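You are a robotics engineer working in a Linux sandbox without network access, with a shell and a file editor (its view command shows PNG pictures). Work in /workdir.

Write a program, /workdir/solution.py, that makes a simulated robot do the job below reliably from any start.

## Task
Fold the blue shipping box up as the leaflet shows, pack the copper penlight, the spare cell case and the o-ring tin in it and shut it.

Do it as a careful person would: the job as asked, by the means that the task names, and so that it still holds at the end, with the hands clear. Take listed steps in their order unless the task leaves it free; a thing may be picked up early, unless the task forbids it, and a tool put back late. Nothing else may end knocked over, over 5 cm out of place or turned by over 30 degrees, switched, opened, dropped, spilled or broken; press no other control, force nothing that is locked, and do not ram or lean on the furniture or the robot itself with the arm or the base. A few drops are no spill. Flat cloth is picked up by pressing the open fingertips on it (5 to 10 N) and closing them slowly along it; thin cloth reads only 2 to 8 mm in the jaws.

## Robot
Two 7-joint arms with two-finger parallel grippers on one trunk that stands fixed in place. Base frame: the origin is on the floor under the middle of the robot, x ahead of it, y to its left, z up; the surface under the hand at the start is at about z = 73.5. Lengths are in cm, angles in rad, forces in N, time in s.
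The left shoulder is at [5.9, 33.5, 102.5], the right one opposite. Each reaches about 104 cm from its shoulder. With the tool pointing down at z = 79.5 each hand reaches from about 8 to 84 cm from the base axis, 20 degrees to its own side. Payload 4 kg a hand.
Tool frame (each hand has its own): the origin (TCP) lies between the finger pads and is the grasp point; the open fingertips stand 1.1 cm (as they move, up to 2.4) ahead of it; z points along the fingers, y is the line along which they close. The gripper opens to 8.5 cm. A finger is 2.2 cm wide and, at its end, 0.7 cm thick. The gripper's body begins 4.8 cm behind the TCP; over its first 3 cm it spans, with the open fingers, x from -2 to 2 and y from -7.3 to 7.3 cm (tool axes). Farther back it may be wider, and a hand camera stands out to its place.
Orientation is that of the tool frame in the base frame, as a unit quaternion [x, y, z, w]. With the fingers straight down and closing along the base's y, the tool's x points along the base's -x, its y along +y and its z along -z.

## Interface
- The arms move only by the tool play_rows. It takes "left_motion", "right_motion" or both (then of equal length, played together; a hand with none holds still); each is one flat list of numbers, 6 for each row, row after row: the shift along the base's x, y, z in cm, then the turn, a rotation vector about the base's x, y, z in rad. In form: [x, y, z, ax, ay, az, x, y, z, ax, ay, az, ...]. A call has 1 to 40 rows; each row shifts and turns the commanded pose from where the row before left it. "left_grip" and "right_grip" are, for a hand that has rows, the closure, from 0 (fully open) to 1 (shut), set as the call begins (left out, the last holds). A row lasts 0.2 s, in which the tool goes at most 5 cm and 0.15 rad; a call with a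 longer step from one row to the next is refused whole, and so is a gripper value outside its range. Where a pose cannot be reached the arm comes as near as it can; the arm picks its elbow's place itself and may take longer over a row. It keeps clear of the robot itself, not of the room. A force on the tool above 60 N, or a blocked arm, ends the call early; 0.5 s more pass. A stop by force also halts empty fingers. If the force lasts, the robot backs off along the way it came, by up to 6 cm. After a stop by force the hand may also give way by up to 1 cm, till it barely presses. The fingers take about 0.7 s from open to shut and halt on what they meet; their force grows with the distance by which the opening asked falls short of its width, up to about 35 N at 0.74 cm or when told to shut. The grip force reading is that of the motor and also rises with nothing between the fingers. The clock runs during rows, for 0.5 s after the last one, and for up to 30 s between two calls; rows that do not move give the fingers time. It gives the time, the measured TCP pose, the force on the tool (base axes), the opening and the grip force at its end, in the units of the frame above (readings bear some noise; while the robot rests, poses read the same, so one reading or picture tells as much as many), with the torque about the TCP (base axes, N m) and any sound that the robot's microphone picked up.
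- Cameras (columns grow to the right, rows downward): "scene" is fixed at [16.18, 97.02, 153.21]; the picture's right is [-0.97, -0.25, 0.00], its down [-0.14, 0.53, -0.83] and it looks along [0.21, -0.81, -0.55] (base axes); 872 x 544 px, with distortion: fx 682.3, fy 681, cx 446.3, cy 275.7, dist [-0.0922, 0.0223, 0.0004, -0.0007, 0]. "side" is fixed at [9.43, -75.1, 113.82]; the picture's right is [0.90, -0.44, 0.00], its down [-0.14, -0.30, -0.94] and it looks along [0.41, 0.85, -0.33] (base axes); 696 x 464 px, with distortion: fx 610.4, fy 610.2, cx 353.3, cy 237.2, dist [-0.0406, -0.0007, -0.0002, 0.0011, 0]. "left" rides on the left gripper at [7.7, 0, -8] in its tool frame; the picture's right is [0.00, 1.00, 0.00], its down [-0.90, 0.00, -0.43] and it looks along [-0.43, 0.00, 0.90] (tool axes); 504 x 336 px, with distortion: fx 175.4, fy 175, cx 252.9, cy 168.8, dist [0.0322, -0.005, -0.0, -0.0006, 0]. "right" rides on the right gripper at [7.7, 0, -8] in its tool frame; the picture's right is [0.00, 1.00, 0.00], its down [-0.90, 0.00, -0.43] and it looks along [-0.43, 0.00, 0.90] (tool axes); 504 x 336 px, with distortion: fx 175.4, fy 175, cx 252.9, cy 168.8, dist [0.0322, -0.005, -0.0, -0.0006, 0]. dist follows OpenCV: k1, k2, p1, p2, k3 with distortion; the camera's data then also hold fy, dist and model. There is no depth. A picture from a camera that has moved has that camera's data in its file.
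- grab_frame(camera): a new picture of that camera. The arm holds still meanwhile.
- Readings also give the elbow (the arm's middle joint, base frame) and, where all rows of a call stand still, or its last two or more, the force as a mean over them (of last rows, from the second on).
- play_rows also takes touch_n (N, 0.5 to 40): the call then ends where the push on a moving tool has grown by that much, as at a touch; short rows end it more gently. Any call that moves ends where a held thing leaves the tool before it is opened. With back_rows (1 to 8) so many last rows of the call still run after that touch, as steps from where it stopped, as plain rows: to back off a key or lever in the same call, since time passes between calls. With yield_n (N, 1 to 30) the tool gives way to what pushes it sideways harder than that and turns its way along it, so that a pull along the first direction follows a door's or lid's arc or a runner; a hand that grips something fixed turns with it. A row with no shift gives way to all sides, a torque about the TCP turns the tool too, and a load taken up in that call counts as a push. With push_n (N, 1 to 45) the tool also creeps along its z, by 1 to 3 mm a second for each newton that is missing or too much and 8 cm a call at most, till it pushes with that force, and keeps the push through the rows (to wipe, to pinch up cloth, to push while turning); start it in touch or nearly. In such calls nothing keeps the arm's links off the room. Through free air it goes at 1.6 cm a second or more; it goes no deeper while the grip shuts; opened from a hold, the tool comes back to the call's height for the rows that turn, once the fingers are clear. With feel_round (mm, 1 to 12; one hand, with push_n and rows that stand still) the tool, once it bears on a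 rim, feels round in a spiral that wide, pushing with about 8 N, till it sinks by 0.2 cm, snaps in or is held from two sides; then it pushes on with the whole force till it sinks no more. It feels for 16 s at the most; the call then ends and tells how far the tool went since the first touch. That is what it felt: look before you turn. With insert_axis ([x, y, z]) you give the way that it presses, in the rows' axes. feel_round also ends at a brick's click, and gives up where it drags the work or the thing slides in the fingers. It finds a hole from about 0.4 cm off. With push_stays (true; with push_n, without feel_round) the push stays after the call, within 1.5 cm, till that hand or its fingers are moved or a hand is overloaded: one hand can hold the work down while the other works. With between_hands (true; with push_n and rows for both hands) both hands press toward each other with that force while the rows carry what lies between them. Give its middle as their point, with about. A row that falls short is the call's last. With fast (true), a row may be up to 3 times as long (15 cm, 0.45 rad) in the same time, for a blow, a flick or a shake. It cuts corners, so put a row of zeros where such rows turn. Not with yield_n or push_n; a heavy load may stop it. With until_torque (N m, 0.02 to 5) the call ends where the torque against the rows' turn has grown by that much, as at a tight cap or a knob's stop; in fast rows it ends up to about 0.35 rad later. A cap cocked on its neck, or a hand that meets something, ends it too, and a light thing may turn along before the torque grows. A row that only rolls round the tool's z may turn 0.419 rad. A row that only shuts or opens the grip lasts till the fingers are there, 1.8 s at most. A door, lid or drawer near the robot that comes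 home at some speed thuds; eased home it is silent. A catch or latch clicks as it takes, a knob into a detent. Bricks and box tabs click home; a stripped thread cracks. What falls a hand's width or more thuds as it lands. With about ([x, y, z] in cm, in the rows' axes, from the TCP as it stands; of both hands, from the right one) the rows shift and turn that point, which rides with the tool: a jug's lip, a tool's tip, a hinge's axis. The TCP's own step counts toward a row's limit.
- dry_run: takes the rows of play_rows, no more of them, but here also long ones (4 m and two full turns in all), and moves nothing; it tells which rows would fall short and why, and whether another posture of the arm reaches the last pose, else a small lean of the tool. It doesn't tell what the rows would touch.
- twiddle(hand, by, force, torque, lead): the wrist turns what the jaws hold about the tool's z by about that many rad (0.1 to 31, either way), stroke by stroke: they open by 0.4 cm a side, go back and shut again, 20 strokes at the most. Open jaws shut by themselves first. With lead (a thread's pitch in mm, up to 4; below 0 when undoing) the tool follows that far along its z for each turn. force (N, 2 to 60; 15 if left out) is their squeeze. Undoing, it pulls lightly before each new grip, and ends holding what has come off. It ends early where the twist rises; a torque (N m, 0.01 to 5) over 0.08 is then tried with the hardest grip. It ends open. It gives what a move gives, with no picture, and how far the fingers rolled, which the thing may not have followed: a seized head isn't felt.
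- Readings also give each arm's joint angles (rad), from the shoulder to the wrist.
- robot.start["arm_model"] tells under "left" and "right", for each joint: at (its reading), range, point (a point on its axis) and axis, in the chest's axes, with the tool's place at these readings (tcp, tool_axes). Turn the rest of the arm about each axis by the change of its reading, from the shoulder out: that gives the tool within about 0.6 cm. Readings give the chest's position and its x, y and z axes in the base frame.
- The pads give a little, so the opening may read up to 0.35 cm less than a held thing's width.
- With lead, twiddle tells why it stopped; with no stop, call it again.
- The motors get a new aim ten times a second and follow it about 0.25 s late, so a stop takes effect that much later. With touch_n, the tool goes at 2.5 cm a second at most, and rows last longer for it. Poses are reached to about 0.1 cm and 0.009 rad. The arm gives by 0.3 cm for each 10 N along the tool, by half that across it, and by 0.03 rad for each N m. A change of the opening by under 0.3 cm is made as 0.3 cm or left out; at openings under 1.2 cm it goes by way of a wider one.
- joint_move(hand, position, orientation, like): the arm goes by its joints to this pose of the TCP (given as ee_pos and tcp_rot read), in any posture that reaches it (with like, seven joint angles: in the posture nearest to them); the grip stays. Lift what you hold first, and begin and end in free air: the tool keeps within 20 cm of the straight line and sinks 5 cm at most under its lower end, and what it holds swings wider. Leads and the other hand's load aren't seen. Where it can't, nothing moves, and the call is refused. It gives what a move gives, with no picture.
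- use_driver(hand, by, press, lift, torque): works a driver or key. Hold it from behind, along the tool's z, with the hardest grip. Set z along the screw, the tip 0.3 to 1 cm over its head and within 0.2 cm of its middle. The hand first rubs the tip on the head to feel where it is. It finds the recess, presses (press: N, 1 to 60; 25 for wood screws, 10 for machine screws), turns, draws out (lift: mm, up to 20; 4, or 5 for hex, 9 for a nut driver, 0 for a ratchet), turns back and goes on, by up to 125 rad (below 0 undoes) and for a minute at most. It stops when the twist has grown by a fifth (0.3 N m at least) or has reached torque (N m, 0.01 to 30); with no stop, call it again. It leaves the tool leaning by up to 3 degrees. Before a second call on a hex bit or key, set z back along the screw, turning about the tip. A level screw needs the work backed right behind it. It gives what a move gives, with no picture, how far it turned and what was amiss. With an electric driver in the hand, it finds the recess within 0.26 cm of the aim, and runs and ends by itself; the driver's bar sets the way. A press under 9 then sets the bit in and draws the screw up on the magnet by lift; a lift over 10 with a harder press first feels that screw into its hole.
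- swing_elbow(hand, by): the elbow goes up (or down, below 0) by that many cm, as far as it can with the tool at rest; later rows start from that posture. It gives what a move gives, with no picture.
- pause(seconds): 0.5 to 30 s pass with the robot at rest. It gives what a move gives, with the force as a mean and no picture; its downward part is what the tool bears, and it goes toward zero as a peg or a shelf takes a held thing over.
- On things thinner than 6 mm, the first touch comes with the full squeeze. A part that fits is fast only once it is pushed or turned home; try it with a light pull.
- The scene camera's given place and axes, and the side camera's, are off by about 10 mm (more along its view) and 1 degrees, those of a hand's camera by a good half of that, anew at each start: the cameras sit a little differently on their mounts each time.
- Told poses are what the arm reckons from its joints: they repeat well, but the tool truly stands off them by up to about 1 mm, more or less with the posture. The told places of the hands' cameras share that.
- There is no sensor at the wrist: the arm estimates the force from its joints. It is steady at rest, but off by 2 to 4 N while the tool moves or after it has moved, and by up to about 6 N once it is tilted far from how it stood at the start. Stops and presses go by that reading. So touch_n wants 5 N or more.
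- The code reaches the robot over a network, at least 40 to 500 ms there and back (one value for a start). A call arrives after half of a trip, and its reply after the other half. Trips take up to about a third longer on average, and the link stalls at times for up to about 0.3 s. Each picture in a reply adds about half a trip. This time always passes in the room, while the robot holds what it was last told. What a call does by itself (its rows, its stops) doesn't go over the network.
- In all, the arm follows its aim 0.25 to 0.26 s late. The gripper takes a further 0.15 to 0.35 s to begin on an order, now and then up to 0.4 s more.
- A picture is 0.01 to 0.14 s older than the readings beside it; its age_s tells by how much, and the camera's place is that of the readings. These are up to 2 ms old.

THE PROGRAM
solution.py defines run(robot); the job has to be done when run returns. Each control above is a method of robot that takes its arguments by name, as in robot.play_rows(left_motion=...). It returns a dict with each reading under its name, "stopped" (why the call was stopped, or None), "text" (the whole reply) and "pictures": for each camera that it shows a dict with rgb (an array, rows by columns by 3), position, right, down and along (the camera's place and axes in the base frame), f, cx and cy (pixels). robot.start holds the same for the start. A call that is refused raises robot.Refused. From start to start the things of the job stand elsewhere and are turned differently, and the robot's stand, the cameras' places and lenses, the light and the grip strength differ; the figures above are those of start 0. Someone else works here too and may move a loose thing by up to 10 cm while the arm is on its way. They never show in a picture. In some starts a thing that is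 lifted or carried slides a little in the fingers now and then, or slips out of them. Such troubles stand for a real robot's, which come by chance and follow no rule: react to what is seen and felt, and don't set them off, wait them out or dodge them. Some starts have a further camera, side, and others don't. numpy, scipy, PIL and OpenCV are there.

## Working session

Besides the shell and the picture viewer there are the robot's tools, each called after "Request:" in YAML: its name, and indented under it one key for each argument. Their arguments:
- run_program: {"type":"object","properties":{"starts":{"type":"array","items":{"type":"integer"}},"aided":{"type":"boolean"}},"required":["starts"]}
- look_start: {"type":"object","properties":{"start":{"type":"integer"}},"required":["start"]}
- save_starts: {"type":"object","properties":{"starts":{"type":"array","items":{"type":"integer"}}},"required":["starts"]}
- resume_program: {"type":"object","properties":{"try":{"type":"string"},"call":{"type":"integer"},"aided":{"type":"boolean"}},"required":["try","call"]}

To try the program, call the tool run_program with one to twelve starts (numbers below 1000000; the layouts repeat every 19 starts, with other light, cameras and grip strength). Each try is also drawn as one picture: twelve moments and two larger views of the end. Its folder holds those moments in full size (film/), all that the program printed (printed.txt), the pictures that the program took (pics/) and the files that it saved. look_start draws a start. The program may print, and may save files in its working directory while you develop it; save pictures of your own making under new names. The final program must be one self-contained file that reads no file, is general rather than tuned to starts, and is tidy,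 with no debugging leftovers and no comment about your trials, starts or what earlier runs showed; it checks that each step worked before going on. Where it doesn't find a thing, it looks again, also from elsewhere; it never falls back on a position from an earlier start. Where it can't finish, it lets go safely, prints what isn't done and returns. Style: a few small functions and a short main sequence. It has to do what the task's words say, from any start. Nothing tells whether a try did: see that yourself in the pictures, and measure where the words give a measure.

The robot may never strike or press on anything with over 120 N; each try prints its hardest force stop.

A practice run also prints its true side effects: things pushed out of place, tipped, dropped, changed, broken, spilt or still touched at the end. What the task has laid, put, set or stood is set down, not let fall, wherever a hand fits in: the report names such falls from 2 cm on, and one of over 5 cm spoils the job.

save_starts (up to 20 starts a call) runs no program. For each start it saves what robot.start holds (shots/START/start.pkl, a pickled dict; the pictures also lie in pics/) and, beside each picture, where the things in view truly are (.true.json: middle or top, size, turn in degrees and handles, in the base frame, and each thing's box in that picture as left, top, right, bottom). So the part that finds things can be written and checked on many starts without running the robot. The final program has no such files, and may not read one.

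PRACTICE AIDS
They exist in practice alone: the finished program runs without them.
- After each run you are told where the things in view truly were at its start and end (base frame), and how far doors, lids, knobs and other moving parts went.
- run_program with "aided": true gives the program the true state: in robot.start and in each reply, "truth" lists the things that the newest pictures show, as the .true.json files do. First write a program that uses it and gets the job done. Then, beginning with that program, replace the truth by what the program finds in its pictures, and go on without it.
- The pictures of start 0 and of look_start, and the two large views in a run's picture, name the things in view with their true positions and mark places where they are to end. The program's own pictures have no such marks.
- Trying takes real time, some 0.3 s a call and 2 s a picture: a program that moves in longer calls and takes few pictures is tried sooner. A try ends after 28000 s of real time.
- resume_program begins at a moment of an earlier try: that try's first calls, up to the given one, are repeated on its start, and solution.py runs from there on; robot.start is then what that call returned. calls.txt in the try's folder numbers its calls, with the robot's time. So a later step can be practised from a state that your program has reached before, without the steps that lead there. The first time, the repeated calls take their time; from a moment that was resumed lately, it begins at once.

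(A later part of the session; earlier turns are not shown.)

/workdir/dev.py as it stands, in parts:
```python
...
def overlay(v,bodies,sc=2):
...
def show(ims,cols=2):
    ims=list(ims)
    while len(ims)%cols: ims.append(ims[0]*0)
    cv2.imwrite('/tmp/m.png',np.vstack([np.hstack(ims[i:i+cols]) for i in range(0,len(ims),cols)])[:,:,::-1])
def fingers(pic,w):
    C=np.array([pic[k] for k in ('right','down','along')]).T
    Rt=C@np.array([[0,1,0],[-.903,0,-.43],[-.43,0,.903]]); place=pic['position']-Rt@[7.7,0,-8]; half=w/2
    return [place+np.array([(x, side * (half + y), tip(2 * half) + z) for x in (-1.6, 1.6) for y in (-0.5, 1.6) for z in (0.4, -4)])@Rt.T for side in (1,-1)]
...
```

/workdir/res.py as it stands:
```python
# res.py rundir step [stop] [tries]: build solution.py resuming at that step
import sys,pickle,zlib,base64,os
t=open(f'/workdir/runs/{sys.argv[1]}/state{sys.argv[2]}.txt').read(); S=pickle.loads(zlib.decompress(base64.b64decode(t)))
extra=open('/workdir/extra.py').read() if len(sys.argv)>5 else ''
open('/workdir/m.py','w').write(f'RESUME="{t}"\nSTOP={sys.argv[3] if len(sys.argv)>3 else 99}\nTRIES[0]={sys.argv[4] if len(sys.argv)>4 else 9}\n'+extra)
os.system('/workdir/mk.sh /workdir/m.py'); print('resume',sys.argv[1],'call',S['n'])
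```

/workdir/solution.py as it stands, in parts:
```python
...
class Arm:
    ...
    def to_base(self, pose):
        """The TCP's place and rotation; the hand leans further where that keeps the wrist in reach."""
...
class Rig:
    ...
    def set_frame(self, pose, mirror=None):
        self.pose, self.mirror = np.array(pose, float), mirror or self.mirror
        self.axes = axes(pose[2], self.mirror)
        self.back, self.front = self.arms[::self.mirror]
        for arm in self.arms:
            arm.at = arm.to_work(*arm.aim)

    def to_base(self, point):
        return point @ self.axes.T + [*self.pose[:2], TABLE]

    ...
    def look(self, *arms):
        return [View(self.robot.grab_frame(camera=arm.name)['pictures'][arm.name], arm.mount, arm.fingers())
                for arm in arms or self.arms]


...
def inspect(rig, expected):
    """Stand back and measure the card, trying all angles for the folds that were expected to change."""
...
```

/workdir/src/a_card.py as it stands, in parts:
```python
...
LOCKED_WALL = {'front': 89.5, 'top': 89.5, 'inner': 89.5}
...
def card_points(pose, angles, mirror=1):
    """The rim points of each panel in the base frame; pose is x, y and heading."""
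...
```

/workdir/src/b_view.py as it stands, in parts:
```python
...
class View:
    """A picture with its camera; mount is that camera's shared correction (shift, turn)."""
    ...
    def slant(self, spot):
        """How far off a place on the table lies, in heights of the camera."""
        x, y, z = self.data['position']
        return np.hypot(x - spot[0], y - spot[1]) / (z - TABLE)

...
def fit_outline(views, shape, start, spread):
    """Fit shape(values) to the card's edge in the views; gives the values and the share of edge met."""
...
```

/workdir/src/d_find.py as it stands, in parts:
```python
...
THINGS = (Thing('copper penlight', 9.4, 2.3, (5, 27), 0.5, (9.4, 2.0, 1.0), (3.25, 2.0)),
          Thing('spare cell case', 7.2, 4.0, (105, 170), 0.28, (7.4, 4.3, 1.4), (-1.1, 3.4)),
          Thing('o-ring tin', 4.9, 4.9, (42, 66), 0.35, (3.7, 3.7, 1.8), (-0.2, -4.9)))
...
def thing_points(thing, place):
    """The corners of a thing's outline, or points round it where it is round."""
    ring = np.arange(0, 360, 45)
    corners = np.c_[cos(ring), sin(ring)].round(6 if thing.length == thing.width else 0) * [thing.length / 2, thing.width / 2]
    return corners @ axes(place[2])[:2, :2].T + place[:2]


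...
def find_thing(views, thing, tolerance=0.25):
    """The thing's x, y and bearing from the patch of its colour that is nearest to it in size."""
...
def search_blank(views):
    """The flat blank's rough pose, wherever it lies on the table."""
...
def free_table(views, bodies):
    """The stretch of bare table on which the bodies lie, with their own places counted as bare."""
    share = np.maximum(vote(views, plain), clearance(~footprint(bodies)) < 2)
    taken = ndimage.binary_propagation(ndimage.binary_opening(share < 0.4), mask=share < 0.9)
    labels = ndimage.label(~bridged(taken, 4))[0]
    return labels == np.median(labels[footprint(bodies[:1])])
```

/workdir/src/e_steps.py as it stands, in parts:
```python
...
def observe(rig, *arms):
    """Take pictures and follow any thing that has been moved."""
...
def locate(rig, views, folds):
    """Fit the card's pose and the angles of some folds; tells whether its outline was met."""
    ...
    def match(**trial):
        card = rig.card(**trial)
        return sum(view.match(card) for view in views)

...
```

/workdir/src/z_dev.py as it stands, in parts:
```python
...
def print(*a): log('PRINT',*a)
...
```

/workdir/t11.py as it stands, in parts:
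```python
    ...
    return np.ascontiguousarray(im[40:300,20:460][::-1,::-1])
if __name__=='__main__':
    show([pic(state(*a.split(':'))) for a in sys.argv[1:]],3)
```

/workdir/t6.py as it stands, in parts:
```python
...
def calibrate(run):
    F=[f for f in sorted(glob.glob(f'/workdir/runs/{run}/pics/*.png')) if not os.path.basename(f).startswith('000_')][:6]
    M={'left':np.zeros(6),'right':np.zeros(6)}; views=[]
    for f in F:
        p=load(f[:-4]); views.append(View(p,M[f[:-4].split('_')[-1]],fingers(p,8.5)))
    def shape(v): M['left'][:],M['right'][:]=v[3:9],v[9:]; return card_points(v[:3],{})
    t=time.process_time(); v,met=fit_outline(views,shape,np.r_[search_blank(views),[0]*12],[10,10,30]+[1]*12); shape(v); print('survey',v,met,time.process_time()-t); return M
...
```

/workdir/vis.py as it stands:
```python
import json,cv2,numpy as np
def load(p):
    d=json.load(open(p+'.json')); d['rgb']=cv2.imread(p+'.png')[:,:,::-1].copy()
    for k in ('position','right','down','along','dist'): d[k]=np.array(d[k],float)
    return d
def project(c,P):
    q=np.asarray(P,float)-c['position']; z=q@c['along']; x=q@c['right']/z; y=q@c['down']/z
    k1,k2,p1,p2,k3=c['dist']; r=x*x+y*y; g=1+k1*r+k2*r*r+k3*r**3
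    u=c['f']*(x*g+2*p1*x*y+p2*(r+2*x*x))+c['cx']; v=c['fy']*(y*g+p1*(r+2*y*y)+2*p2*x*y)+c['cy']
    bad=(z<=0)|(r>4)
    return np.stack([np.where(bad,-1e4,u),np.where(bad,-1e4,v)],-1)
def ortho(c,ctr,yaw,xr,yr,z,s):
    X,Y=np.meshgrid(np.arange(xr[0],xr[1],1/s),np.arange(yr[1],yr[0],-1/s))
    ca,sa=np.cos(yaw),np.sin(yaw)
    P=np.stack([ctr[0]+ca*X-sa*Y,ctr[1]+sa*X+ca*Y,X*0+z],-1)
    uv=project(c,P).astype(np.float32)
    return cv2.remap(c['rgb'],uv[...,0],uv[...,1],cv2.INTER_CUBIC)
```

```bash
cd /workdir && cat > t20.py <<'E'
from dev import *
def replay_survey(run):
    d=f'/workdir/runs/{run}/pics/'; F=sorted(glob.glob(d+'*.png')); F=[f for f in F if not os.path.basename(f).startswith('000_')]
    M={'left':np.zeros(6),'right':np.zeros(6)}
    def view(f,w): 
        p=load(f[:-4]); return View(p,M[f.split('_')[-1][:-4]],fingers(p,w))
    views=[view(f,8.5) for f in F[:6]]
    def shape(v):
        M['left'][:],M['right'][:]=v[3:9],v[9:]; return card_points(v[:3],{})
    v,met=fit_outline(views,shape,np.r_[search_blank(views),[0]*12],[10,10,30]+[1]*12); card=shape(v)
    places={t:find_thing(views,t) for t in THINGS}
    free=free_table(views,card+[thing_points(*i) for i in places.items()])
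    return (lambda n,w=0:view(d+n+'.png',w)),v,places,free,M,[os.path.basename(f)[:-4] for f in F]
if __name__=='__main__':
    view,v,places,free,M,F=replay_survey('073_start193'); print(v)
    A={('side',1):91,('side',-1):91,**{('ear',s,e):88 for s in(1,-1) for e in(1,-1)},**LOCKED_WALL,('wing',1):93,('wing',-1):93,'flap':78,'back':44,'lid':24}
    pose=[40.9,-21.2,89.5]
    views=[view('360_left',3.2),view('361_right',5.8)]
    names=[n for n in A if n not in LOCKED_WALL]
    r,met=fit_outline(views,lambda v:card_points(v[:3],{**A,**dict(zip(names,v[3:]))}),[*pose,*map(A.get,names)],[3,3,9]+[5]*len(names)); print(r,met); pose=r[:3]
    ims=[]
    for pair in (('384_left','385_right'),('399_left','400_right')):
        views=[view(n) for n in pair]
        sc=sorted(((sum(w.match(card_points(pose,{**A,'back':b,'lid':l})) for w in views)-(abs(b-88)+abs(l-92))/3,b,l) for b in range(0,109,6) for l in range(0,113,6)),reverse=True)
        print(sc[:4]); B={**A,'back':sc[0][1],'lid':sc[0][2]}
        sh=lambda v:card_points(v[:3],{**B,**dict(zip(names,v[3:]))})
        r,met=fit_outline(views,sh,[*pose,*map(B.get,names)],[3,3,9]+[5]*len(names)); print(r,met)
E
python3 t20.py; cat > t21.py <<'E'
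from t20 import *
view,v,places,free,M,F=replay_survey('073_start201'); print(places.values())
for n in F[-14:]:
    w=view(n); print(n,[(None if (p:=find_thing([w],t,0.14)) is None else (p.round(1).tolist(),round(w.slant(p),2))) for t in THINGS])
E
python3 t21.py
```

```text
[ 46.66  -9.74 166.96   0.16  -0.24  -0.11  -0.1   -0.1   -0.08   0.23  -0.66  -0.43   0.05   0.67  -0.13]
[ 40.3  -20.83  89.6   94.96  90.17  88.32  81.65  87.47  83.4  110.52  90.06  65.01  34.8   21.63] 0.8100172711571675
[(np.float64(12438.0), 42, 66), (np.float64(12389.0), 48, 60), (np.float64(11925.0), 36, 72), (np.float64(11817.0), 48, 54)]
[ 40.46 -20.86  89.26  93.85  92.23  88.    88.07  87.96  87.64  92.53  89.72  84.44  49.44  56.51] 0.7593582887700535
[(np.float64(11744.0), 48, 60), (np.float64(11183.0), 42, 66), (np.float64(11073.0), 54, 54), (np.float64(10560.0), 36, 72)]
[ 40.63 -21.16  88.15  93.51  91.16  88.    88.05  87.98  87.8   92.64  93.31  84.54  49.36  56.39] 0.8984126984126984
dict_values([array([ 42.44,  16.44, 135.  ]), array([ 30.19, -27.78, 118.61]), array([ 44.75, -31.75,  90.  ])])
138_left [([61.1, 16.6, 135.0], np.float64(0.56)), None, None]
139_right [None, None, None]
144_left [None, ([30.1, -25.1, 146.3], np.float64(1.18)), ([60.9, -29.9, 180.0], np.float64(2.24))]
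146_left [([60.6, 17.1, 136.8], np.float64(0.84)), None, ([60.6, -29.8, 90.0], np.float64(1.51))]
147_right [None, ([30.0, -27.8, 121.0], np.float64(0.46)), ([60.6, -29.6, 90.0], np.float64(0.54))]
149_left [None, ([30.3, -25.1, 146.3], np.float64(1.18)), ([60.8, -29.9, 180.0], np.float64(2.23))]
151_left [None, None, ([60.6, -29.8, 90.0], np.float64(1.5))]
152_right [None, ([30.0, -27.8, 121.6], np.float64(0.46)), ([60.6, -29.6, 90.0], np.float64(0.55))]
155_left [None, ([30.1, -25.2, 146.3], np.float64(1.18)), ([60.9, -29.8, 180.0], np.float64(2.23))]
157_left [None, None, ([60.8, -29.8, 90.0], np.float64(1.51))]
158_right [None, ([30.0, -27.8, 122.5], np.float64(0.46)), ([60.6, -29.8, 90.0], np.float64(0.55))]
160_left [([18.8, 20.5, 90.0], np.float64(1.0)), ([30.2, -25.3, 146.3], np.float64(1.18)), ([61.0, -29.9, 180.0], np.float64(2.23))]
162_left [([60.8, 17.1, 135.0], np.float64(0.84)), None, ([60.9, -29.8, 99.5], np.float64(1.51))]
163_right [None, ([30.0, -27.8, 121.0], np.float64(0.46)), ([60.8, -29.6, 180.0], np.float64(0.55))]
```

```bash
cd /workdir && cat > res2.py <<'E'
# res2.py rundir step call mirror x y heading [tries] [x]: resume build for a run of the final program (state from replayed survey + truth)
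from t20 import *
import zlib,base64
run,step,call,mirror=sys.argv[1],*map(int,sys.argv[2:5])
view,v,places,free,M,F=replay_survey(run)
A={('side',1):91,('side',-1):91,**{('ear',s,e):88 for s in(1,-1) for e in(1,-1)},**LOCKED_WALL}
if step>10: A|={('wing',1):93,('wing',-1):93}
if step>11: A|={'flap':78}
if step>12: A|={'back':44,'lid':24}
S=dict(step=step,n=call,angles=A,free=free,heard='click',places=list(places.values()),mounts=[M['left'],M['right']],widths=[3.2,5.8],pose=list(map(float,sys.argv[5:8])),mirror=mirror)
open(f'/workdir/runs/{run}/state{step}.txt','w').write(base64.b64encode(zlib.compress(pickle.dumps(S))).decode())
E
python3 res2.py 073_start193 16 314 1 40.5 -20.9 89.5
cat > extra.py <<'E'
_s2=survey
def survey(rig):
    _s2(rig); rig.look(); T=rig.robot.T; b=T['box']
    rig.set_frame([*b['centre'][:2],b['yaw']+90]); rig.set_frame([*rig.to_base(np.array([.17,0,0]))[:2],rig.pose[2]])
    for t in THINGS: rig.places[t]=np.array([*T[t.name]['centre'][:2],T[t.name]['yaw']+90])
    inspect(rig,{'back':44,'lid':24})
run=dev(run)
E
python3 res.py 073_start193 16 16 2 x; cat mk.sh; tail -3 solution.py
```

```text
resume 073_start193 call 314
#!/bin/bash
# mk.sh [main-file]: dev build
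cat /workdir/src/[a-z]_*.py ${1:-/dev/null} > /workdir/solution.py; echo 'run=dev(run)' >> /workdir/solution.py; python3 -c "import sys; sys.path.insert(0,'/workdir'); import solution"
    inspect(rig,{'back':44,'lid':24})
run=dev(run)
run=dev(run)
```

```bash
cd /workdir && sed -i '/^run=dev(run)/d' extra.py && cp extra.py extra_pose.py && python3 res.py 073_start193 16 16 2 x
```

```text
resume 073_start193 call 314
```

Request:
resume_program:
  try: "073_start193"
  call: 314
  aided: true

```text
start 193: the program ran to its end; ended at 849 s after 43 calls; force stops 1, the hardest at 66 N; side effects: none; picture: runs/074_start193/film.png
truly, at the start (base frame, cm): blue shipping box middle [46.7, -9.8, 73.6], turned 77.0 degrees; copper penlight middle [43.6, 12.9, 74.5], turned -69.0 degrees; blue shipping box inside top [46.5, -9.7, 73.8], turned 77.0 degrees; spare cell case middle [52.5, -34.2, 74.4], turned -34.0 degrees; o-ring tin middle [29.0, -25.5, 74.4], turned -114.0 degrees; burnt board middle [50.5, -46.5, 74.9], turned -90.0 degrees; lamp thumb nut middle [41.5, -60.0, 82.3], turned -90.0 degrees; blue shipping box right back ear middle [41.0, 3.4, 73.6], turned to 0.0 degrees (shut 90.0, open 0.0); blue shipping box right lid wing middle [32.6, 4.2, 73.6], turned to 0.0 degrees (shut 90.0, open 0.0); ribbed parts rest middle [40.0, -46.5, 74.1], turned -90.0 degrees; blue shipping box back wall middle [38.3, -7.8, 73.6], turned to -0.0 degrees (shut 90.0, open 0.0); blue shipping box lid middle [30.5, -6.1, 73.6], turned to -0.0 degrees (shut 90.0, open 0.0); blue shipping box right side middle [49.3, 1.5, 73.6], turned to 0.0 degrees (shut 90.0, open 0.0); blue shipping box left front ear middle [52.7, -23.0, 73.6], turned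 to -0.0 degrees (shut 90.0, open 0.0); blue shipping box lid flap middle [23.1, -4.4, 73.6], turned to 0.0 degrees (shut 90.0, open 0.0); front frame middle [41.5, -65.0, 81.1], turned -90.0 degrees
truly, at the end (base frame, cm): blue shipping box middle [40.7, -21.3, 73.6], turned -1.0 degrees; copper penlight middle [39.0, -21.4, 74.8], turned -91.0 degrees; blue shipping box inside top [40.7, -21.1, 73.8], turned -1.0 degrees; spare cell case middle [37.1, -24.5, 74.7], turned -91.0 degrees; o-ring tin middle [45.6, -24.3, 74.7], turned -97.0 degrees; blue shipping box lid flap middle [40.8, -17.3, 87.8], turned to 86.2 degrees (shut 90.0, open 0.0); blue shipping box lid middle [40.9, -13.8, 82.8], turned to 55.7 degrees (shut 90.0, open 0.0); blue shipping box wall top middle [40.5, -27.2, 78.5], turned to 88.6 degrees (shut 90.0, open 0.0); blue shipping box right lid wing middle [49.6, -15.7, 82.6], turned to 88.1 degrees (shut 90.0, open 0.0); blue shipping box left lid wing middle [32.1, -15.3, 82.6], turned to 87.8 degrees (shut 90.0, open 0.0); blue shipping box inner wall middle [40.6, -26.8, 76.1], turned to 90.5 degrees (shut 90.0, open 0.0); blue shipping box front wall middle [40.5, -27.5, 76.1], turned to 89.4 degrees (shut 90.0, open 0.0); blue shipping box right front ear middle [46.8, -27.3, 76.1], turned to 89.6 degrees (shut 90.0, open 0.0); blue shipping box left front ear middle [34.3, -27.0, 76.1], turned to 89.6 degrees (shut 90.0, open 0.0); blue shipping box right side middle [49.9, -21.5, 76.1], turned to 89.1 degrees (shut 90.0, open 0.0); blue shipping box left side middle [31.5, -21.1, 76.1], turned to 89.3 degrees (shut 90.0, open 0.0)
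truly, parts that move: blue shipping box right back ear turns from 90 (shut) to 0 (open) degrees: 0 at the start, -18.3 to 158.7 on the way, 87.6 at the end; blue shipping box right lid wing turns from 90 (shut) to 0 (open) degrees: 0 at the start, 0 to 163.1 on the way, 88.1 at the end; blue shipping box back wall turns from 90 (shut) to 0 (open) degrees: -0 at the start, -0.6 to 90.6 on the way, 65.1 at the end; blue shipping box lid turns from 90 (shut) to 0 (open) degrees: -0 at the start, -22.2 to 92.8 on the way, 55.7 at the end; blue shipping box right side turns from 90 (shut) to 0 (open) degrees: 0 at the start, 0 to 142.6 on the way, 89.1 at the end; blue shipping box left front ear turns from 90 (shut) to 0 (open) degrees: -0 at the start, -18.3 to 159 on the way, 89.6 at the end; blue shipping box lid flap turns from 90 (shut) to 0 (open) degrees: 0 at the start, 0 to 147 on the way, 86.2 at the end; blue shipping box left side turns from 90 (shut) to 0 (open) degrees: 0 at the start, 0 to 142.6 on the way, 89.3 at the end
```

```bash
cd /workdir; sed 's/stopped in row \([0-9]*\).*measured one/\1/' runs/074_*/log.txt | cut -c1-200 | head -70
```

```text
[315] 0s survey look l | box 0.2,0.0 -0 FW=89 TOP=89 IW=90 FLAP=86 nS=90 nEf=90 nW=91 fS=90 fEf=90 fW=92
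[316] 0s survey look r | 
[317] 737s stand_back b:24.82,0.30,20.34 F 1,-0,1 w5.8 e5 f:-5.12,-0.26,19.72 F 1,-1,2 w4.9 e4 | box -0.2,0.0 0
[318] 738s inspect b:24.83,0.29,26.40 F 0,-1,0 w5.8 e5 f:-5.13,-0.29,25.78 F 0,0,-2 w4.9 e3 | 
[319] 0s observe look l | 
[320] 0s observe look r | 
   fit 40.31,-20.82,89.38 95,91,88,82,87,84,94,91,84,29,12 met 0.97
   err 0.12,-0.19 -0.4 FLAP 78/86 BW 29/-1 LID 12/-1
== step 16 call 320 shut the lid
[321] 746s begin b:25.16,-0.08,26.45 F -1,-1,0 w5.8 e9 | box 0.1,-0.2 -0
[322] 751s begin f:-4.87,-0.42,25.73 F -0,0,-0 w4.9 e3 | 
[323] 754s begin b:20.93,-0.02,12.10 F -2,-1,2 w0.0 e24 f:-5.52,0.00,12.02 F 1,0,1 w0.0 e14 | 
[324] 0s observe look l | 
[325] 756s begin b:21.01,0.00,10.98 F -1,-1,2 w0.0 e25 f:-5.53,-0.02,6.47 F 2,-1,-0 w0.0 e18 | 
[326] 757s begin f:-5.54,-0.01,5.20 F -1,-3,28 w0.0 e19 | 
[327] 758s shut b:20.16,0.06,4.32 F -2,0,2 w0.0 e26 (oth -0,-3,28) | 
[328] 764s shut b:-2.32,0.00,9.40 F 1,-1,3 w0.0 e12 (oth -0,-2,27) | BW=90 LID=63 nEb=90
[329] 768s shut f:-4.43,-0.00,6.30 F -2,-0,2 w0.0 e21 | FLAP=110
[330] 768s shut b:-2.75,-0.04,8.47 F 1,-1,3 w0.0 e12 | LID=69
[331] 769s shut f:-4.79,0.03,6.09 F 1,-0,2 w0.0 e21 | FLAP=104
[332] 771s shut b:-3.20,-0.05,7.35 F 2,1,5 w0.0 e12 | LID=79
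[333] 772s shut f:-9.00,0.03,6.17 F 2,-0,1 w0.0 e21 | FLAP=97
[334] 781s shut b:-3.78,-0.05,5.40 F 4,2,17 w0.0 e12 | LID=93 FLAP=88
[335] 790s shut b:-3.81,-0.07,5.40 F 3,2,17 w0.0 e12 | 
[336] 791s shut b:-3.82,-0.07,5.40 F 3,2,17 w0.0 e12 | 
[337] 795s shut b:-3.66,-0.03,6.61 F -1,-1,0 w0.0 e12 | BW=87 LID=88 FLAP=90
[338] 798s stand_back b:24.91,0.17,20.15 F -2,0,-0 w0.0 e6 f:-5.20,-0.21,19.95 F 1,1,-1 w0.0 e5 | LID=56 FLAP=87
[339] 803s inspect b:24.86,0.18,19.96 F 0,1,1 w0.0 e10 | 
[340] 809s inspect f:-5.24,-0.19,19.94 F -0,1,-0 w0.0 e4 | 
[341] 810s inspect b:24.86,0.18,26.03 F -1,0,1 w0.0 e9 f:-5.11,-0.17,26.05 F -0,-0,-1 w0.0 e3 | 
[342] 0s observe look l | 
[343] 0s observe look r | 
   fit 40.67,-20.87,89.03 92,93,88,88,88,84,92,86,84,50,56 met 0.93
   err 0.07,0.17 -0.0 FLAP 78/87 BW 50/87 LID 56/56
[344] 819s begin b:24.89,0.63,25.97 F -1,0,1 w0.0 e9 | box 0.1,0.2 -0
[345] 824s begin f:-5.06,0.18,26.04 F 0,-0,-0 w0.0 e4 | 
[346] 826s begin b:21.02,0.10,12.05 F -2,-1,1 w0.0 e25 f:-5.60,-0.03,11.98 F 1,-0,1 w0.0 e15 | 
[347] 0s observe look l | 
[348] 828s begin b:21.03,0.06,11.01 F -3,-1,1 w0.0 e25 f:-5.65,0.02,6.36 F 0,-0,1 w0.0 e18 | fEb=88
[349] 829s begin f:-5.42,-0.11,5.23 F -4,-3,27 w0.0 e19 | nEb=87
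[350] 830s shut b:11.28,0.02,12.61 F -0,-1,-1 w0.0 e18 (oth -3,-3,27) | 
[351] 834s shut b:-1.81,-0.36,14.86 F 3,-1,2 w0.0 e12 !! stopped: 15 | box -0.4,-0.0 -0 tilt17 BW=65 LID=60 nW=88 fW=88
PRINT shut the lid: 15
[352] 837s stand_back b:24.84,0.34,19.78 F -2,0,0 w0.0 e7 f:-4.96,-0.29,19.87 F -1,0,-1 w0.0 e5 | box -0.4,-0.0 -0 LID=56
[353] 842s inspect b:24.90,0.20,19.98 F -1,0,0 w0.0 e10 | 
[354] 847s inspect f:-4.97,-0.23,19.85 F 0,-0,-1 w0.0 e4 | 
[355] 848s inspect b:24.85,0.28,25.98 F -1,0,1 w0.0 e9 f:-5.19,-0.29,26.09 F 0,0,-0 w0.0 e3 | 
[356] 0s observe look l | 
[357] 0s observe look r | 
   find copper penlight 38.76,-21.17,177.71 true [39.0, -21.4, 74.8] -1.0 0
   find spare cell case 36.88,-24.25,180.00 true [37.1, -24.5, 74.7] -1.0 0
   fit 40.63,-21.44,88.59 93,92,88,88,88,88,93,95,84,49,57 met 0.76
   err 0.14,-0.07 0.4 FLAP 78/86 BW 49/65 LID 57/56
END no more tries
```

```bash
cd /workdir && ls runs/073_start193/pics/*.png | tail -32 | head -8 | xargs -n1 basename | tr '\n' ' '; python3 - <<'E'
from PIL import Image, ImageDraw
import glob,json,os
d='runs/073_start193/pics/'
F=sorted(glob.glob(d+'*.png'))[-30:-14]
W=Image.new('RGB',(1600,1068))
for i,f in enumerate(F):
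    im=Image.open(f).resize((400,267),Image.LANCZOS); j=json.load(open(f[:-4]+'.json'))
    ImageDraw.Draw(im).text((5,5),os.path.basename(f)+' '+str([round(x) for x in j['position']]),fill='yellow')
    W.paste(im,((i%4)*400,(i//4)*267))
W.save('v1.png')
E
```

```text
273_left.png 274_right.png 276_left.png 291_left.png 292_right.png 296_left.png 307_left.png 313_left.png 
```

View /workdir/v1.png

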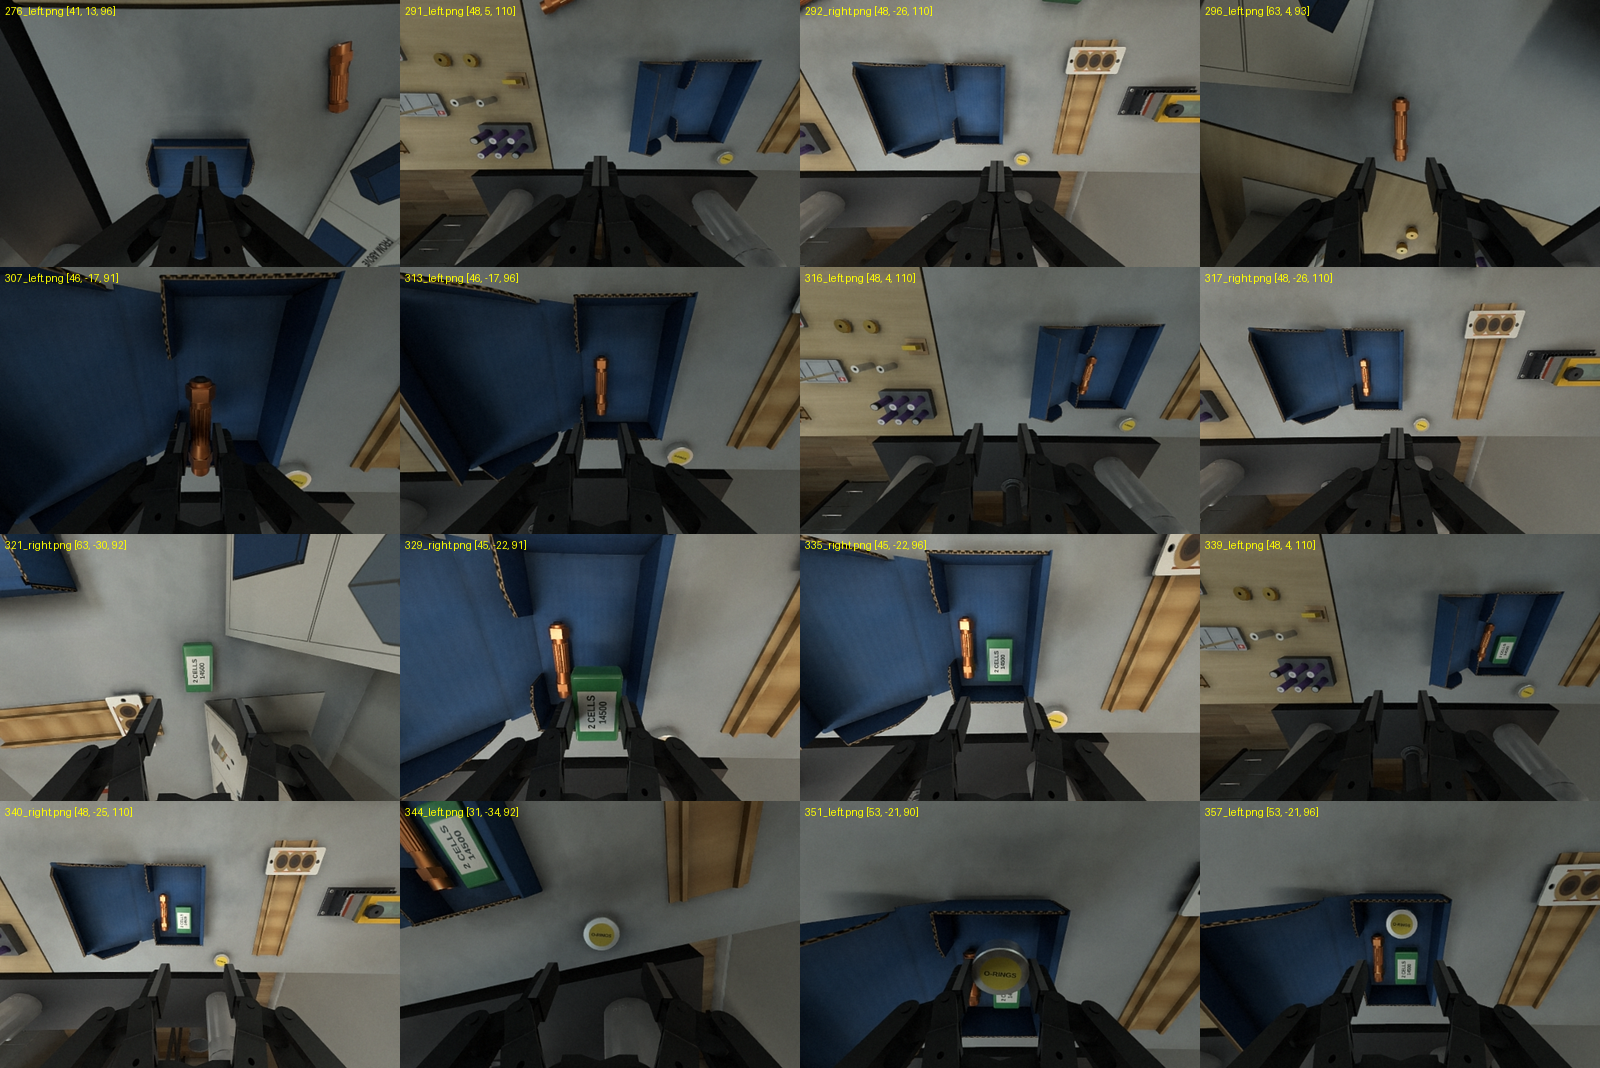

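```bash
cd /workdir && cat > t22.py <<'E'
from t20 import *
view,v,places,free,M,F=replay_survey('073_start193')
A={('side',1):91,('side',-1):91,**{('ear',s,e):88 for s in(1,-1) for e in(1,-1)},**LOCKED_WALL,('wing',1):92,('wing',-1):92,'flap':80}
pose=[40.5,-20.8,89.3]; ims=[]
for n,w in (('292_right',0),('317_right',0),('340_right',4.9),('351_left',4.9),('357_left',5.8),('361_right',4.9)):
    V=view(n,w)
    sc=sorted(((V.match(card_points(pose,{**A,'back':b,'lid':l})),b,l) for b in range(0,70,4) for l in range(-24,60,4)),reverse=True)
    print(n,sc[:3]); ims.append(overlay(V,card_points(pose,{**A,'back':44,'lid':24}),1))
show(ims,3)
E
python3 t22.py; sed -n '225,265p' runs/073_start193/calls.txt | awk '{printf "%s:%s:%s ", $1,$2,substr($4,1,4)}'; sed -n '/== step 12/,/== step 13/p' runs/059_start60/log.txt | cut -c1-150
```

```text
292_right [(np.int64(15790), 36, 8), (np.int64(15780), 32, 12), (np.int64(15751), 40, 4)]
317_right [(np.int64(14995), 32, 12), (np.int64(14989), 36, 8), (np.int64(14942), 40, 4)]
340_right [(np.int64(14519), 28, 16), (np.int64(14495), 32, 12), (np.int64(14387), 36, 8)]
351_left [(np.int64(31580), 40, 0), (np.int64(31560), 44, -8), (np.int64(31551), 36, 8)]
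357_left [(np.int64(28652), 28, 20), (np.int64(28528), 28, 16), (np.int64(28438), 32, 12)]
361_right [(np.int64(13334), 24, 20), (np.int64(13308), 28, 16), (np.int64(13180), 32, 12)]
225:562.8:play 226:564.7:play 227:567.3:play 228:572.4:play 229:574.2:play 230:577.5:play 231:577.6:grab 232:577.9:grab 233:580.3:play 234:580.5:grab 235:582.4:play 236:583.8:play 237:586.1:play 238:589.3:play 239:593.1:play 240:597.1:play 241:602.8:play 242:607.1:play 243:609.5:play 244:614.7:join 245:620.2:join 246:621.5:play 247:621.6:grab 248:621.9:grab 249:627.4:join 250:629.8:play 251:631.4:play 252:631.6:grab 253:633.0:play 254:635.5:play 255:636.7:play 256:638.4:play 257:639.2:play 258:641.5:play 259:644.9:play 260:646.6:play 261:648.2:play 262:651.3:play 263:651.5:grab 264:655.3:play 265:656.6:play == step 12 call 219 raise the back wall
[220] 565s begin b:24.72,-0.00,11.98 F -0,-0,-1 w0.0 e10 f:-5.48,0.02,12.06 F 1,3,-0 w0.0 e15 | box -0.2,0.0 0
[221] 0s observe look l | 
[222] 567s begin b:24.71,0.03,0.58 F -1,-1,0 w0.0 e10 f:-5.53,-0.02,6.56 F 0,0,-0 w0.0 e18 | 
[223] 568s begin f:-5.48,-0.08,5.36 F -2,-1,25 w0.0 e19 | 
[224] 570s raise_back_wall b:22.18,-0.06,-0.04 F 11,0,3 w0.0 e9 (oth -2,-1,25) | FLAP=94
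[225] 574s raise_back_wall b:16.57,-0.07,9.69 F 6,1,8 w0.0 e9 (oth -2,-2,25) | LID=59 FLAP=80
[226] 577s raise_back_wall b:21.49,-0.05,2.92 F -4,2,-0 w0.0 e34 (oth -3,-1,25) | LID=25
[227] 581s raise_back_wall b:11.84,-0.05,1.77 F -1,2,1 w0.0 e31 (oth -3,-1,25) | BW=7 LID=42
[228] 586s raise_back_wall b:5.93,-0.21,4.89 F 3,5,14 w0.0 e19 (oth -3,-2,24) | box -0.3,0.0 -1 TOP=79 BW=90 LID=22 nEb=90 fEb=90
[229] 591s raise_back_wall b:20.26,-0.16,10.09 F -1,0,-1 w0.0 e9 (oth -3,-1,24) | 
[230] 593s stand_back b:24.86,-0.13,20.03 F -1,-0,-1 w0.0 e8 f:-5.17,-0.06,20.00 F -0,0,-0 w0.0 e5 | box -0.1,0.1 -1
[231] 598s inspect b:24.81,0.04,19.99 F -1,1,1 w0.0 e10 | 
[232] 604s inspect f:-5.17,-0.01,19.98 F 0,1,0 w0.0 e4 | 
[233] 605s inspect b:24.86,0.03,23.03 F -1,-0,-0 w0.0 e10 f:-5.18,-0.08,23.05 F 0,0,-2 w0.0 e4 | 
[234] 0s observe look l | 
[235] 0s observe look r | 
   fit 40.56,-20.38,89.45 94,93,83,80,91,91,101,76,87,93,99,66,49,17 met 0.77
   err -0.12,0.06 -0.4 BW 49/90 LID 17/23
== step 13 call 235 pack the copper penlight
```

View /tmp/m.png

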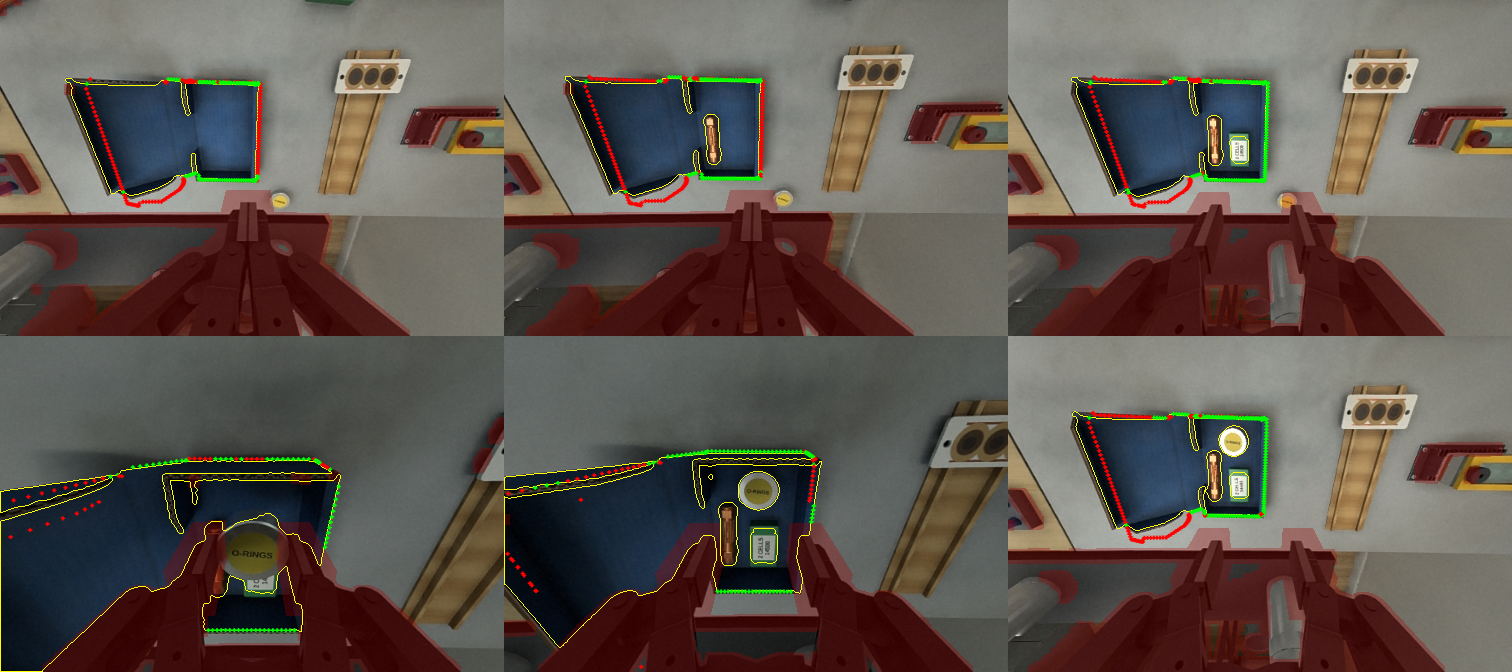

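```bash
cd /workdir && python3 res2.py 073_start193 12 232 1 40.5 -20.9 89.5 && cat > extra.py <<'E'
_s2=survey; ALLJ[0]=1
def survey(rig):
    _s2(rig); rig.look(); T=rig.robot.T; b=T['box']
    for a in rig.arms: a.width=0
    rig.set_frame([*b['centre'][:2],b['yaw']+90]); rig.set_frame([*rig.to_base(np.array([.17,0,0]))[:2],rig.pose[2]])
    for t in THINGS: rig.places[t]=np.array([*T[t.name]['centre'][:2],T[t.name]['yaw']+90])
    locate(rig,observe(rig),{})
E
python3 res.py 073_start193 12 12 1 x
```

```text
resume 073_start193 call 232
```

Request:
resume_program:
  try: "073_start193"
  call: 232
  aided: true

```text
start 193: the program ran to its end; ended at 622 s after 20 calls; force stops 0; side effects: none; picture: runs/075_start193/film.png
truly, at the start (base frame, cm): blue shipping box middle [46.7, -9.8, 73.6], turned 77.0 degrees; copper penlight middle [43.6, 12.9, 74.5], turned -69.0 degrees; blue shipping box inside top [46.5, -9.7, 73.8], turned 77.0 degrees; spare cell case middle [52.5, -34.2, 74.4], turned -34.0 degrees; o-ring tin middle [29.0, -25.5, 74.4], turned -114.0 degrees; burnt board middle [50.5, -46.5, 74.9], turned -90.0 degrees; lamp thumb nut middle [41.5, -60.0, 82.3], turned -90.0 degrees; blue shipping box right back ear middle [41.0, 3.4, 73.6], turned to 0.0 degrees (shut 90.0, open 0.0); blue shipping box right lid wing middle [32.6, 4.2, 73.6], turned to 0.0 degrees (shut 90.0, open 0.0); ribbed parts rest middle [40.0, -46.5, 74.1], turned -90.0 degrees; blue shipping box back wall middle [38.3, -7.8, 73.6], turned to -0.0 degrees (shut 90.0, open 0.0); blue shipping box lid middle [30.5, -6.1, 73.6], turned to -0.0 degrees (shut 90.0, open 0.0); blue shipping box right side middle [49.3, 1.5, 73.6], turned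 to 0.0 degrees (shut 90.0, open 0.0); blue shipping box left front ear middle [52.7, -23.0, 73.6], turned to -0.0 degrees (shut 90.0, open 0.0); blue shipping box lid flap middle [23.1, -4.4, 73.6], turned to 0.0 degrees (shut 90.0, open 0.0); front frame middle [41.5, -65.0, 81.1], turned -90.0 degrees
truly, at the end (base frame, cm): blue shipping box middle [40.5, -20.4, 73.6], turned 0.0 degrees; copper penlight middle [60.1, 11.3, 74.5], turned -160.0 degrees; blue shipping box inside top [40.5, -20.2, 73.8], turned 0.0 degrees; spare cell case middle [62.5, -37.4, 74.4], turned -4.0 degrees; o-ring tin middle [24.1, -32.5, 74.4], turned -110.0 degrees; blue shipping box lid flap middle [40.6, -3.0, 85.5], turned to 86.3 degrees (shut 90.0, open 0.0); blue shipping box wall top middle [40.4, -26.3, 78.5], turned to 89.2 degrees (shut 90.0, open 0.0); blue shipping box lid middle [40.6, -6.2, 80.3], turned to -0.2 degrees (shut 90.0, open 0.0); blue shipping box left lid wing middle [31.9, -7.0, 81.9], turned to 90.7 degrees (shut 90.0, open 0.0); blue shipping box right lid wing middle [49.2, -7.2, 81.9], turned to 92.2 degrees (shut 90.0, open 0.0); blue shipping box inner wall middle [40.4, -25.9, 76.1], turned to 90.0 degrees (shut 90.0, open 0.0); blue shipping box front wall middle [40.4, -26.6, 76.1], turned to 89.4 degrees (shut 90.0, open 0.0); blue shipping box right front ear middle [46.7, -26.3, 76.0], turned to 89.6 degrees (shut 90.0, open 0.0); blue shipping box left front ear middle [34.2, -26.2, 76.0], turned to 89.6 degrees (shut 90.0, open 0.0); blue shipping box right side middle [49.6, -20.5, 76.1], turned to 90.1 degrees (shut 90.0, open 0.0); blue shipping box left side middle [31.3, -20.3, 76.1], turned to 90.1 degrees (shut 90.0, open 0.0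)
truly, parts that move: blue shipping box right back ear turns from 90 (shut) to 0 (open) degrees: 0 at the start, -18.3 to 158.7 on the way, 89.3 at the end; blue shipping box right lid wing turns from 90 (shut) to 0 (open) degrees: 0 at the start, 0 to 163.1 on the way, 92.2 at the end; blue shipping box back wall turns from 90 (shut) to 0 (open) degrees: -0 at the start, -0.6 to 85.5 on the way, 85.5 at the end; blue shipping box lid turns from 90 (shut) to 0 (open) degrees: -0 at the start, -21.9 to 58.8 on the way, -0.2 at the end; blue shipping box right side turns from 90 (shut) to 0 (open) degrees: 0 at the start, 0 to 142.6 on the way, 90.1 at the end; blue shipping box left front ear turns from 90 (shut) to 0 (open) degrees: -0 at the start, -18.3 to 159 on the way, 89.6 at the end; blue shipping box lid flap turns from 90 (shut) to 0 (open) degrees: 0 at the start, 0 to 147 on the way, 86.3 at the end; blue shipping box left side turns from 90 (shut) to 0 (open) degrees: 0 at the start, 0 to 142.6 on the way, 90.1 at the end
```

```bash
cd /workdir; sed 's/stopped in row \([0-9]*\).*measured one/\1/' runs/075_*/log.txt | cut -c1-230 | head -40
```

```text
[233] 0s survey look l | box 0.4,-0.1 0 FW=89 TOP=90 IW=90 FLAP=80 nS=90 nEf=90 nW=91 fS=90 fEf=90 fEb=87 fW=92
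[234] 0s survey look r | 
[235] 0s observe look l | box -0.2,-0.0 0
[236] 0s observe look r | 
   fit 40.53,-20.34,89.59 92,92,88,87,88,87,94,95,73 met 0.89
   err -0.16,-0.07 0.4
== step 12 call 236 raise the back wall
[237] 582s begin b:24.65,0.08,11.99 F -1,-1,1 w0.0 e10 J 0.26,0.59,-0.62,1.75,0.42,0.93,-2.62 f:-5.55,-0.04,11.99 F 1,0,1 w0.0 e15 J -0.69,0.51,-0.62,2.09,-0.23,0.70,-1.28 | 
[238] 0s observe look l | 
[239] 584s begin b:24.63,0.07,0.60 F -0,0,2 w0.0 e10 J 0.35,0.79,-0.48,1.85,0.57,0.65,-2.74 f:-5.55,-0.02,6.42 F 1,-0,1 w0.0 e18 J -0.66,0.65,-0.59,2.14,-0.17,0.52,-1.27 | 
[240] 585s begin f:-5.49,-0.06,5.31 F -2,-2,31 w0.0 e19 J -0.67,0.68,-0.60,2.15,-0.17,0.46,-1.24 | 
[241] 587s raise_back_wall b:22.24,-0.03,0.01 F 13,-0,7 w0.0 e9 J 0.45,0.81,-0.41,1.78,0.50,0.67,-2.72 (oth -2,-2,31) | FLAP=94
[242] 590s raise_back_wall b:16.70,-0.07,9.73 F 7,2,11 w0.0 e9 J 0.49,0.71,-0.50,1.58,0.40,0.96,-2.69 (oth -3,-2,32) | LID=59 FLAP=81
[243] 594s raise_back_wall b:21.61,-0.02,2.93 F -2,-2,1 w0.0 e34 J -0.41,1.14,-0.91,2.14,0.49,0.03,-2.11 (oth -3,-2,32) | LID=24
[244] 598s raise_back_wall b:11.97,0.01,1.78 F -1,-2,-0 w0.0 e31 J -0.10,1.14,-0.83,2.03,0.34,-0.08,-2.15 (oth -4,-1,31) | BW=7 LID=42 nEb=86
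[245] 603s raise_back_wall b:6.38,-0.28,4.10 F 4,-1,5 w0.0 e19 J 0.30,0.88,-0.62,1.81,0.26,0.23,-2.46 (oth -4,-1,31) | BW=86 LID=-22 FLAP=147 nEb=89
[246] 607s raise_back_wall b:20.42,-0.10,10.01 F -1,0,1 w0.0 e9 J 0.39,0.66,-0.54,1.68,0.40,0.91,-2.66 (oth -4,-1,30) | LID=-0 FLAP=86
[247] 610s stand_back b:24.86,0.02,19.99 F -3,-0,1 w0.0 e8 J 0.27,0.49,-0.62,1.61,0.31,1.14,-2.53 f:-5.22,-0.08,19.92 F -1,1,-0 w0.0 e5 J -0.28,0.27,-0.61,1.91,0.17,1.02,-1.98 | 
[248] 615s inspect b:24.85,0.08,20.06 F 0,0,1 w0.0 e10 J 0.20,0.52,-0.74,1.61,0.38,1.16,-1.03 | 
[249] 620s inspect f:-5.17,-0.08,19.91 F 0,-0,0 w0.0 e4 J -0.20,0.25,-0.50,1.91,0.14,1.01,-0.36 | 
[250] 622s inspect b:24.83,0.11,26.02 F -1,0,0 w0.0 e9 J 0.19,0.46,-0.76,1.48,0.32,1.32,-0.98 f:-5.13,-0.06,26.07 F -0,-0,0 w0.0 e3 J -0.22,0.17,-0.50,1.78,0.09,1.21,-0.31 | 
[251] 0s observe look l | 
[252] 0s observe look r | 
   fit 40.34,-20.51,89.69 94,90,88,84,87,87,93,91,81,27,17 met 0.96
   err 0.11,-0.16 0.3 FLAP 78/86 BW 27/86 LID 17/-0
END no more tries
```

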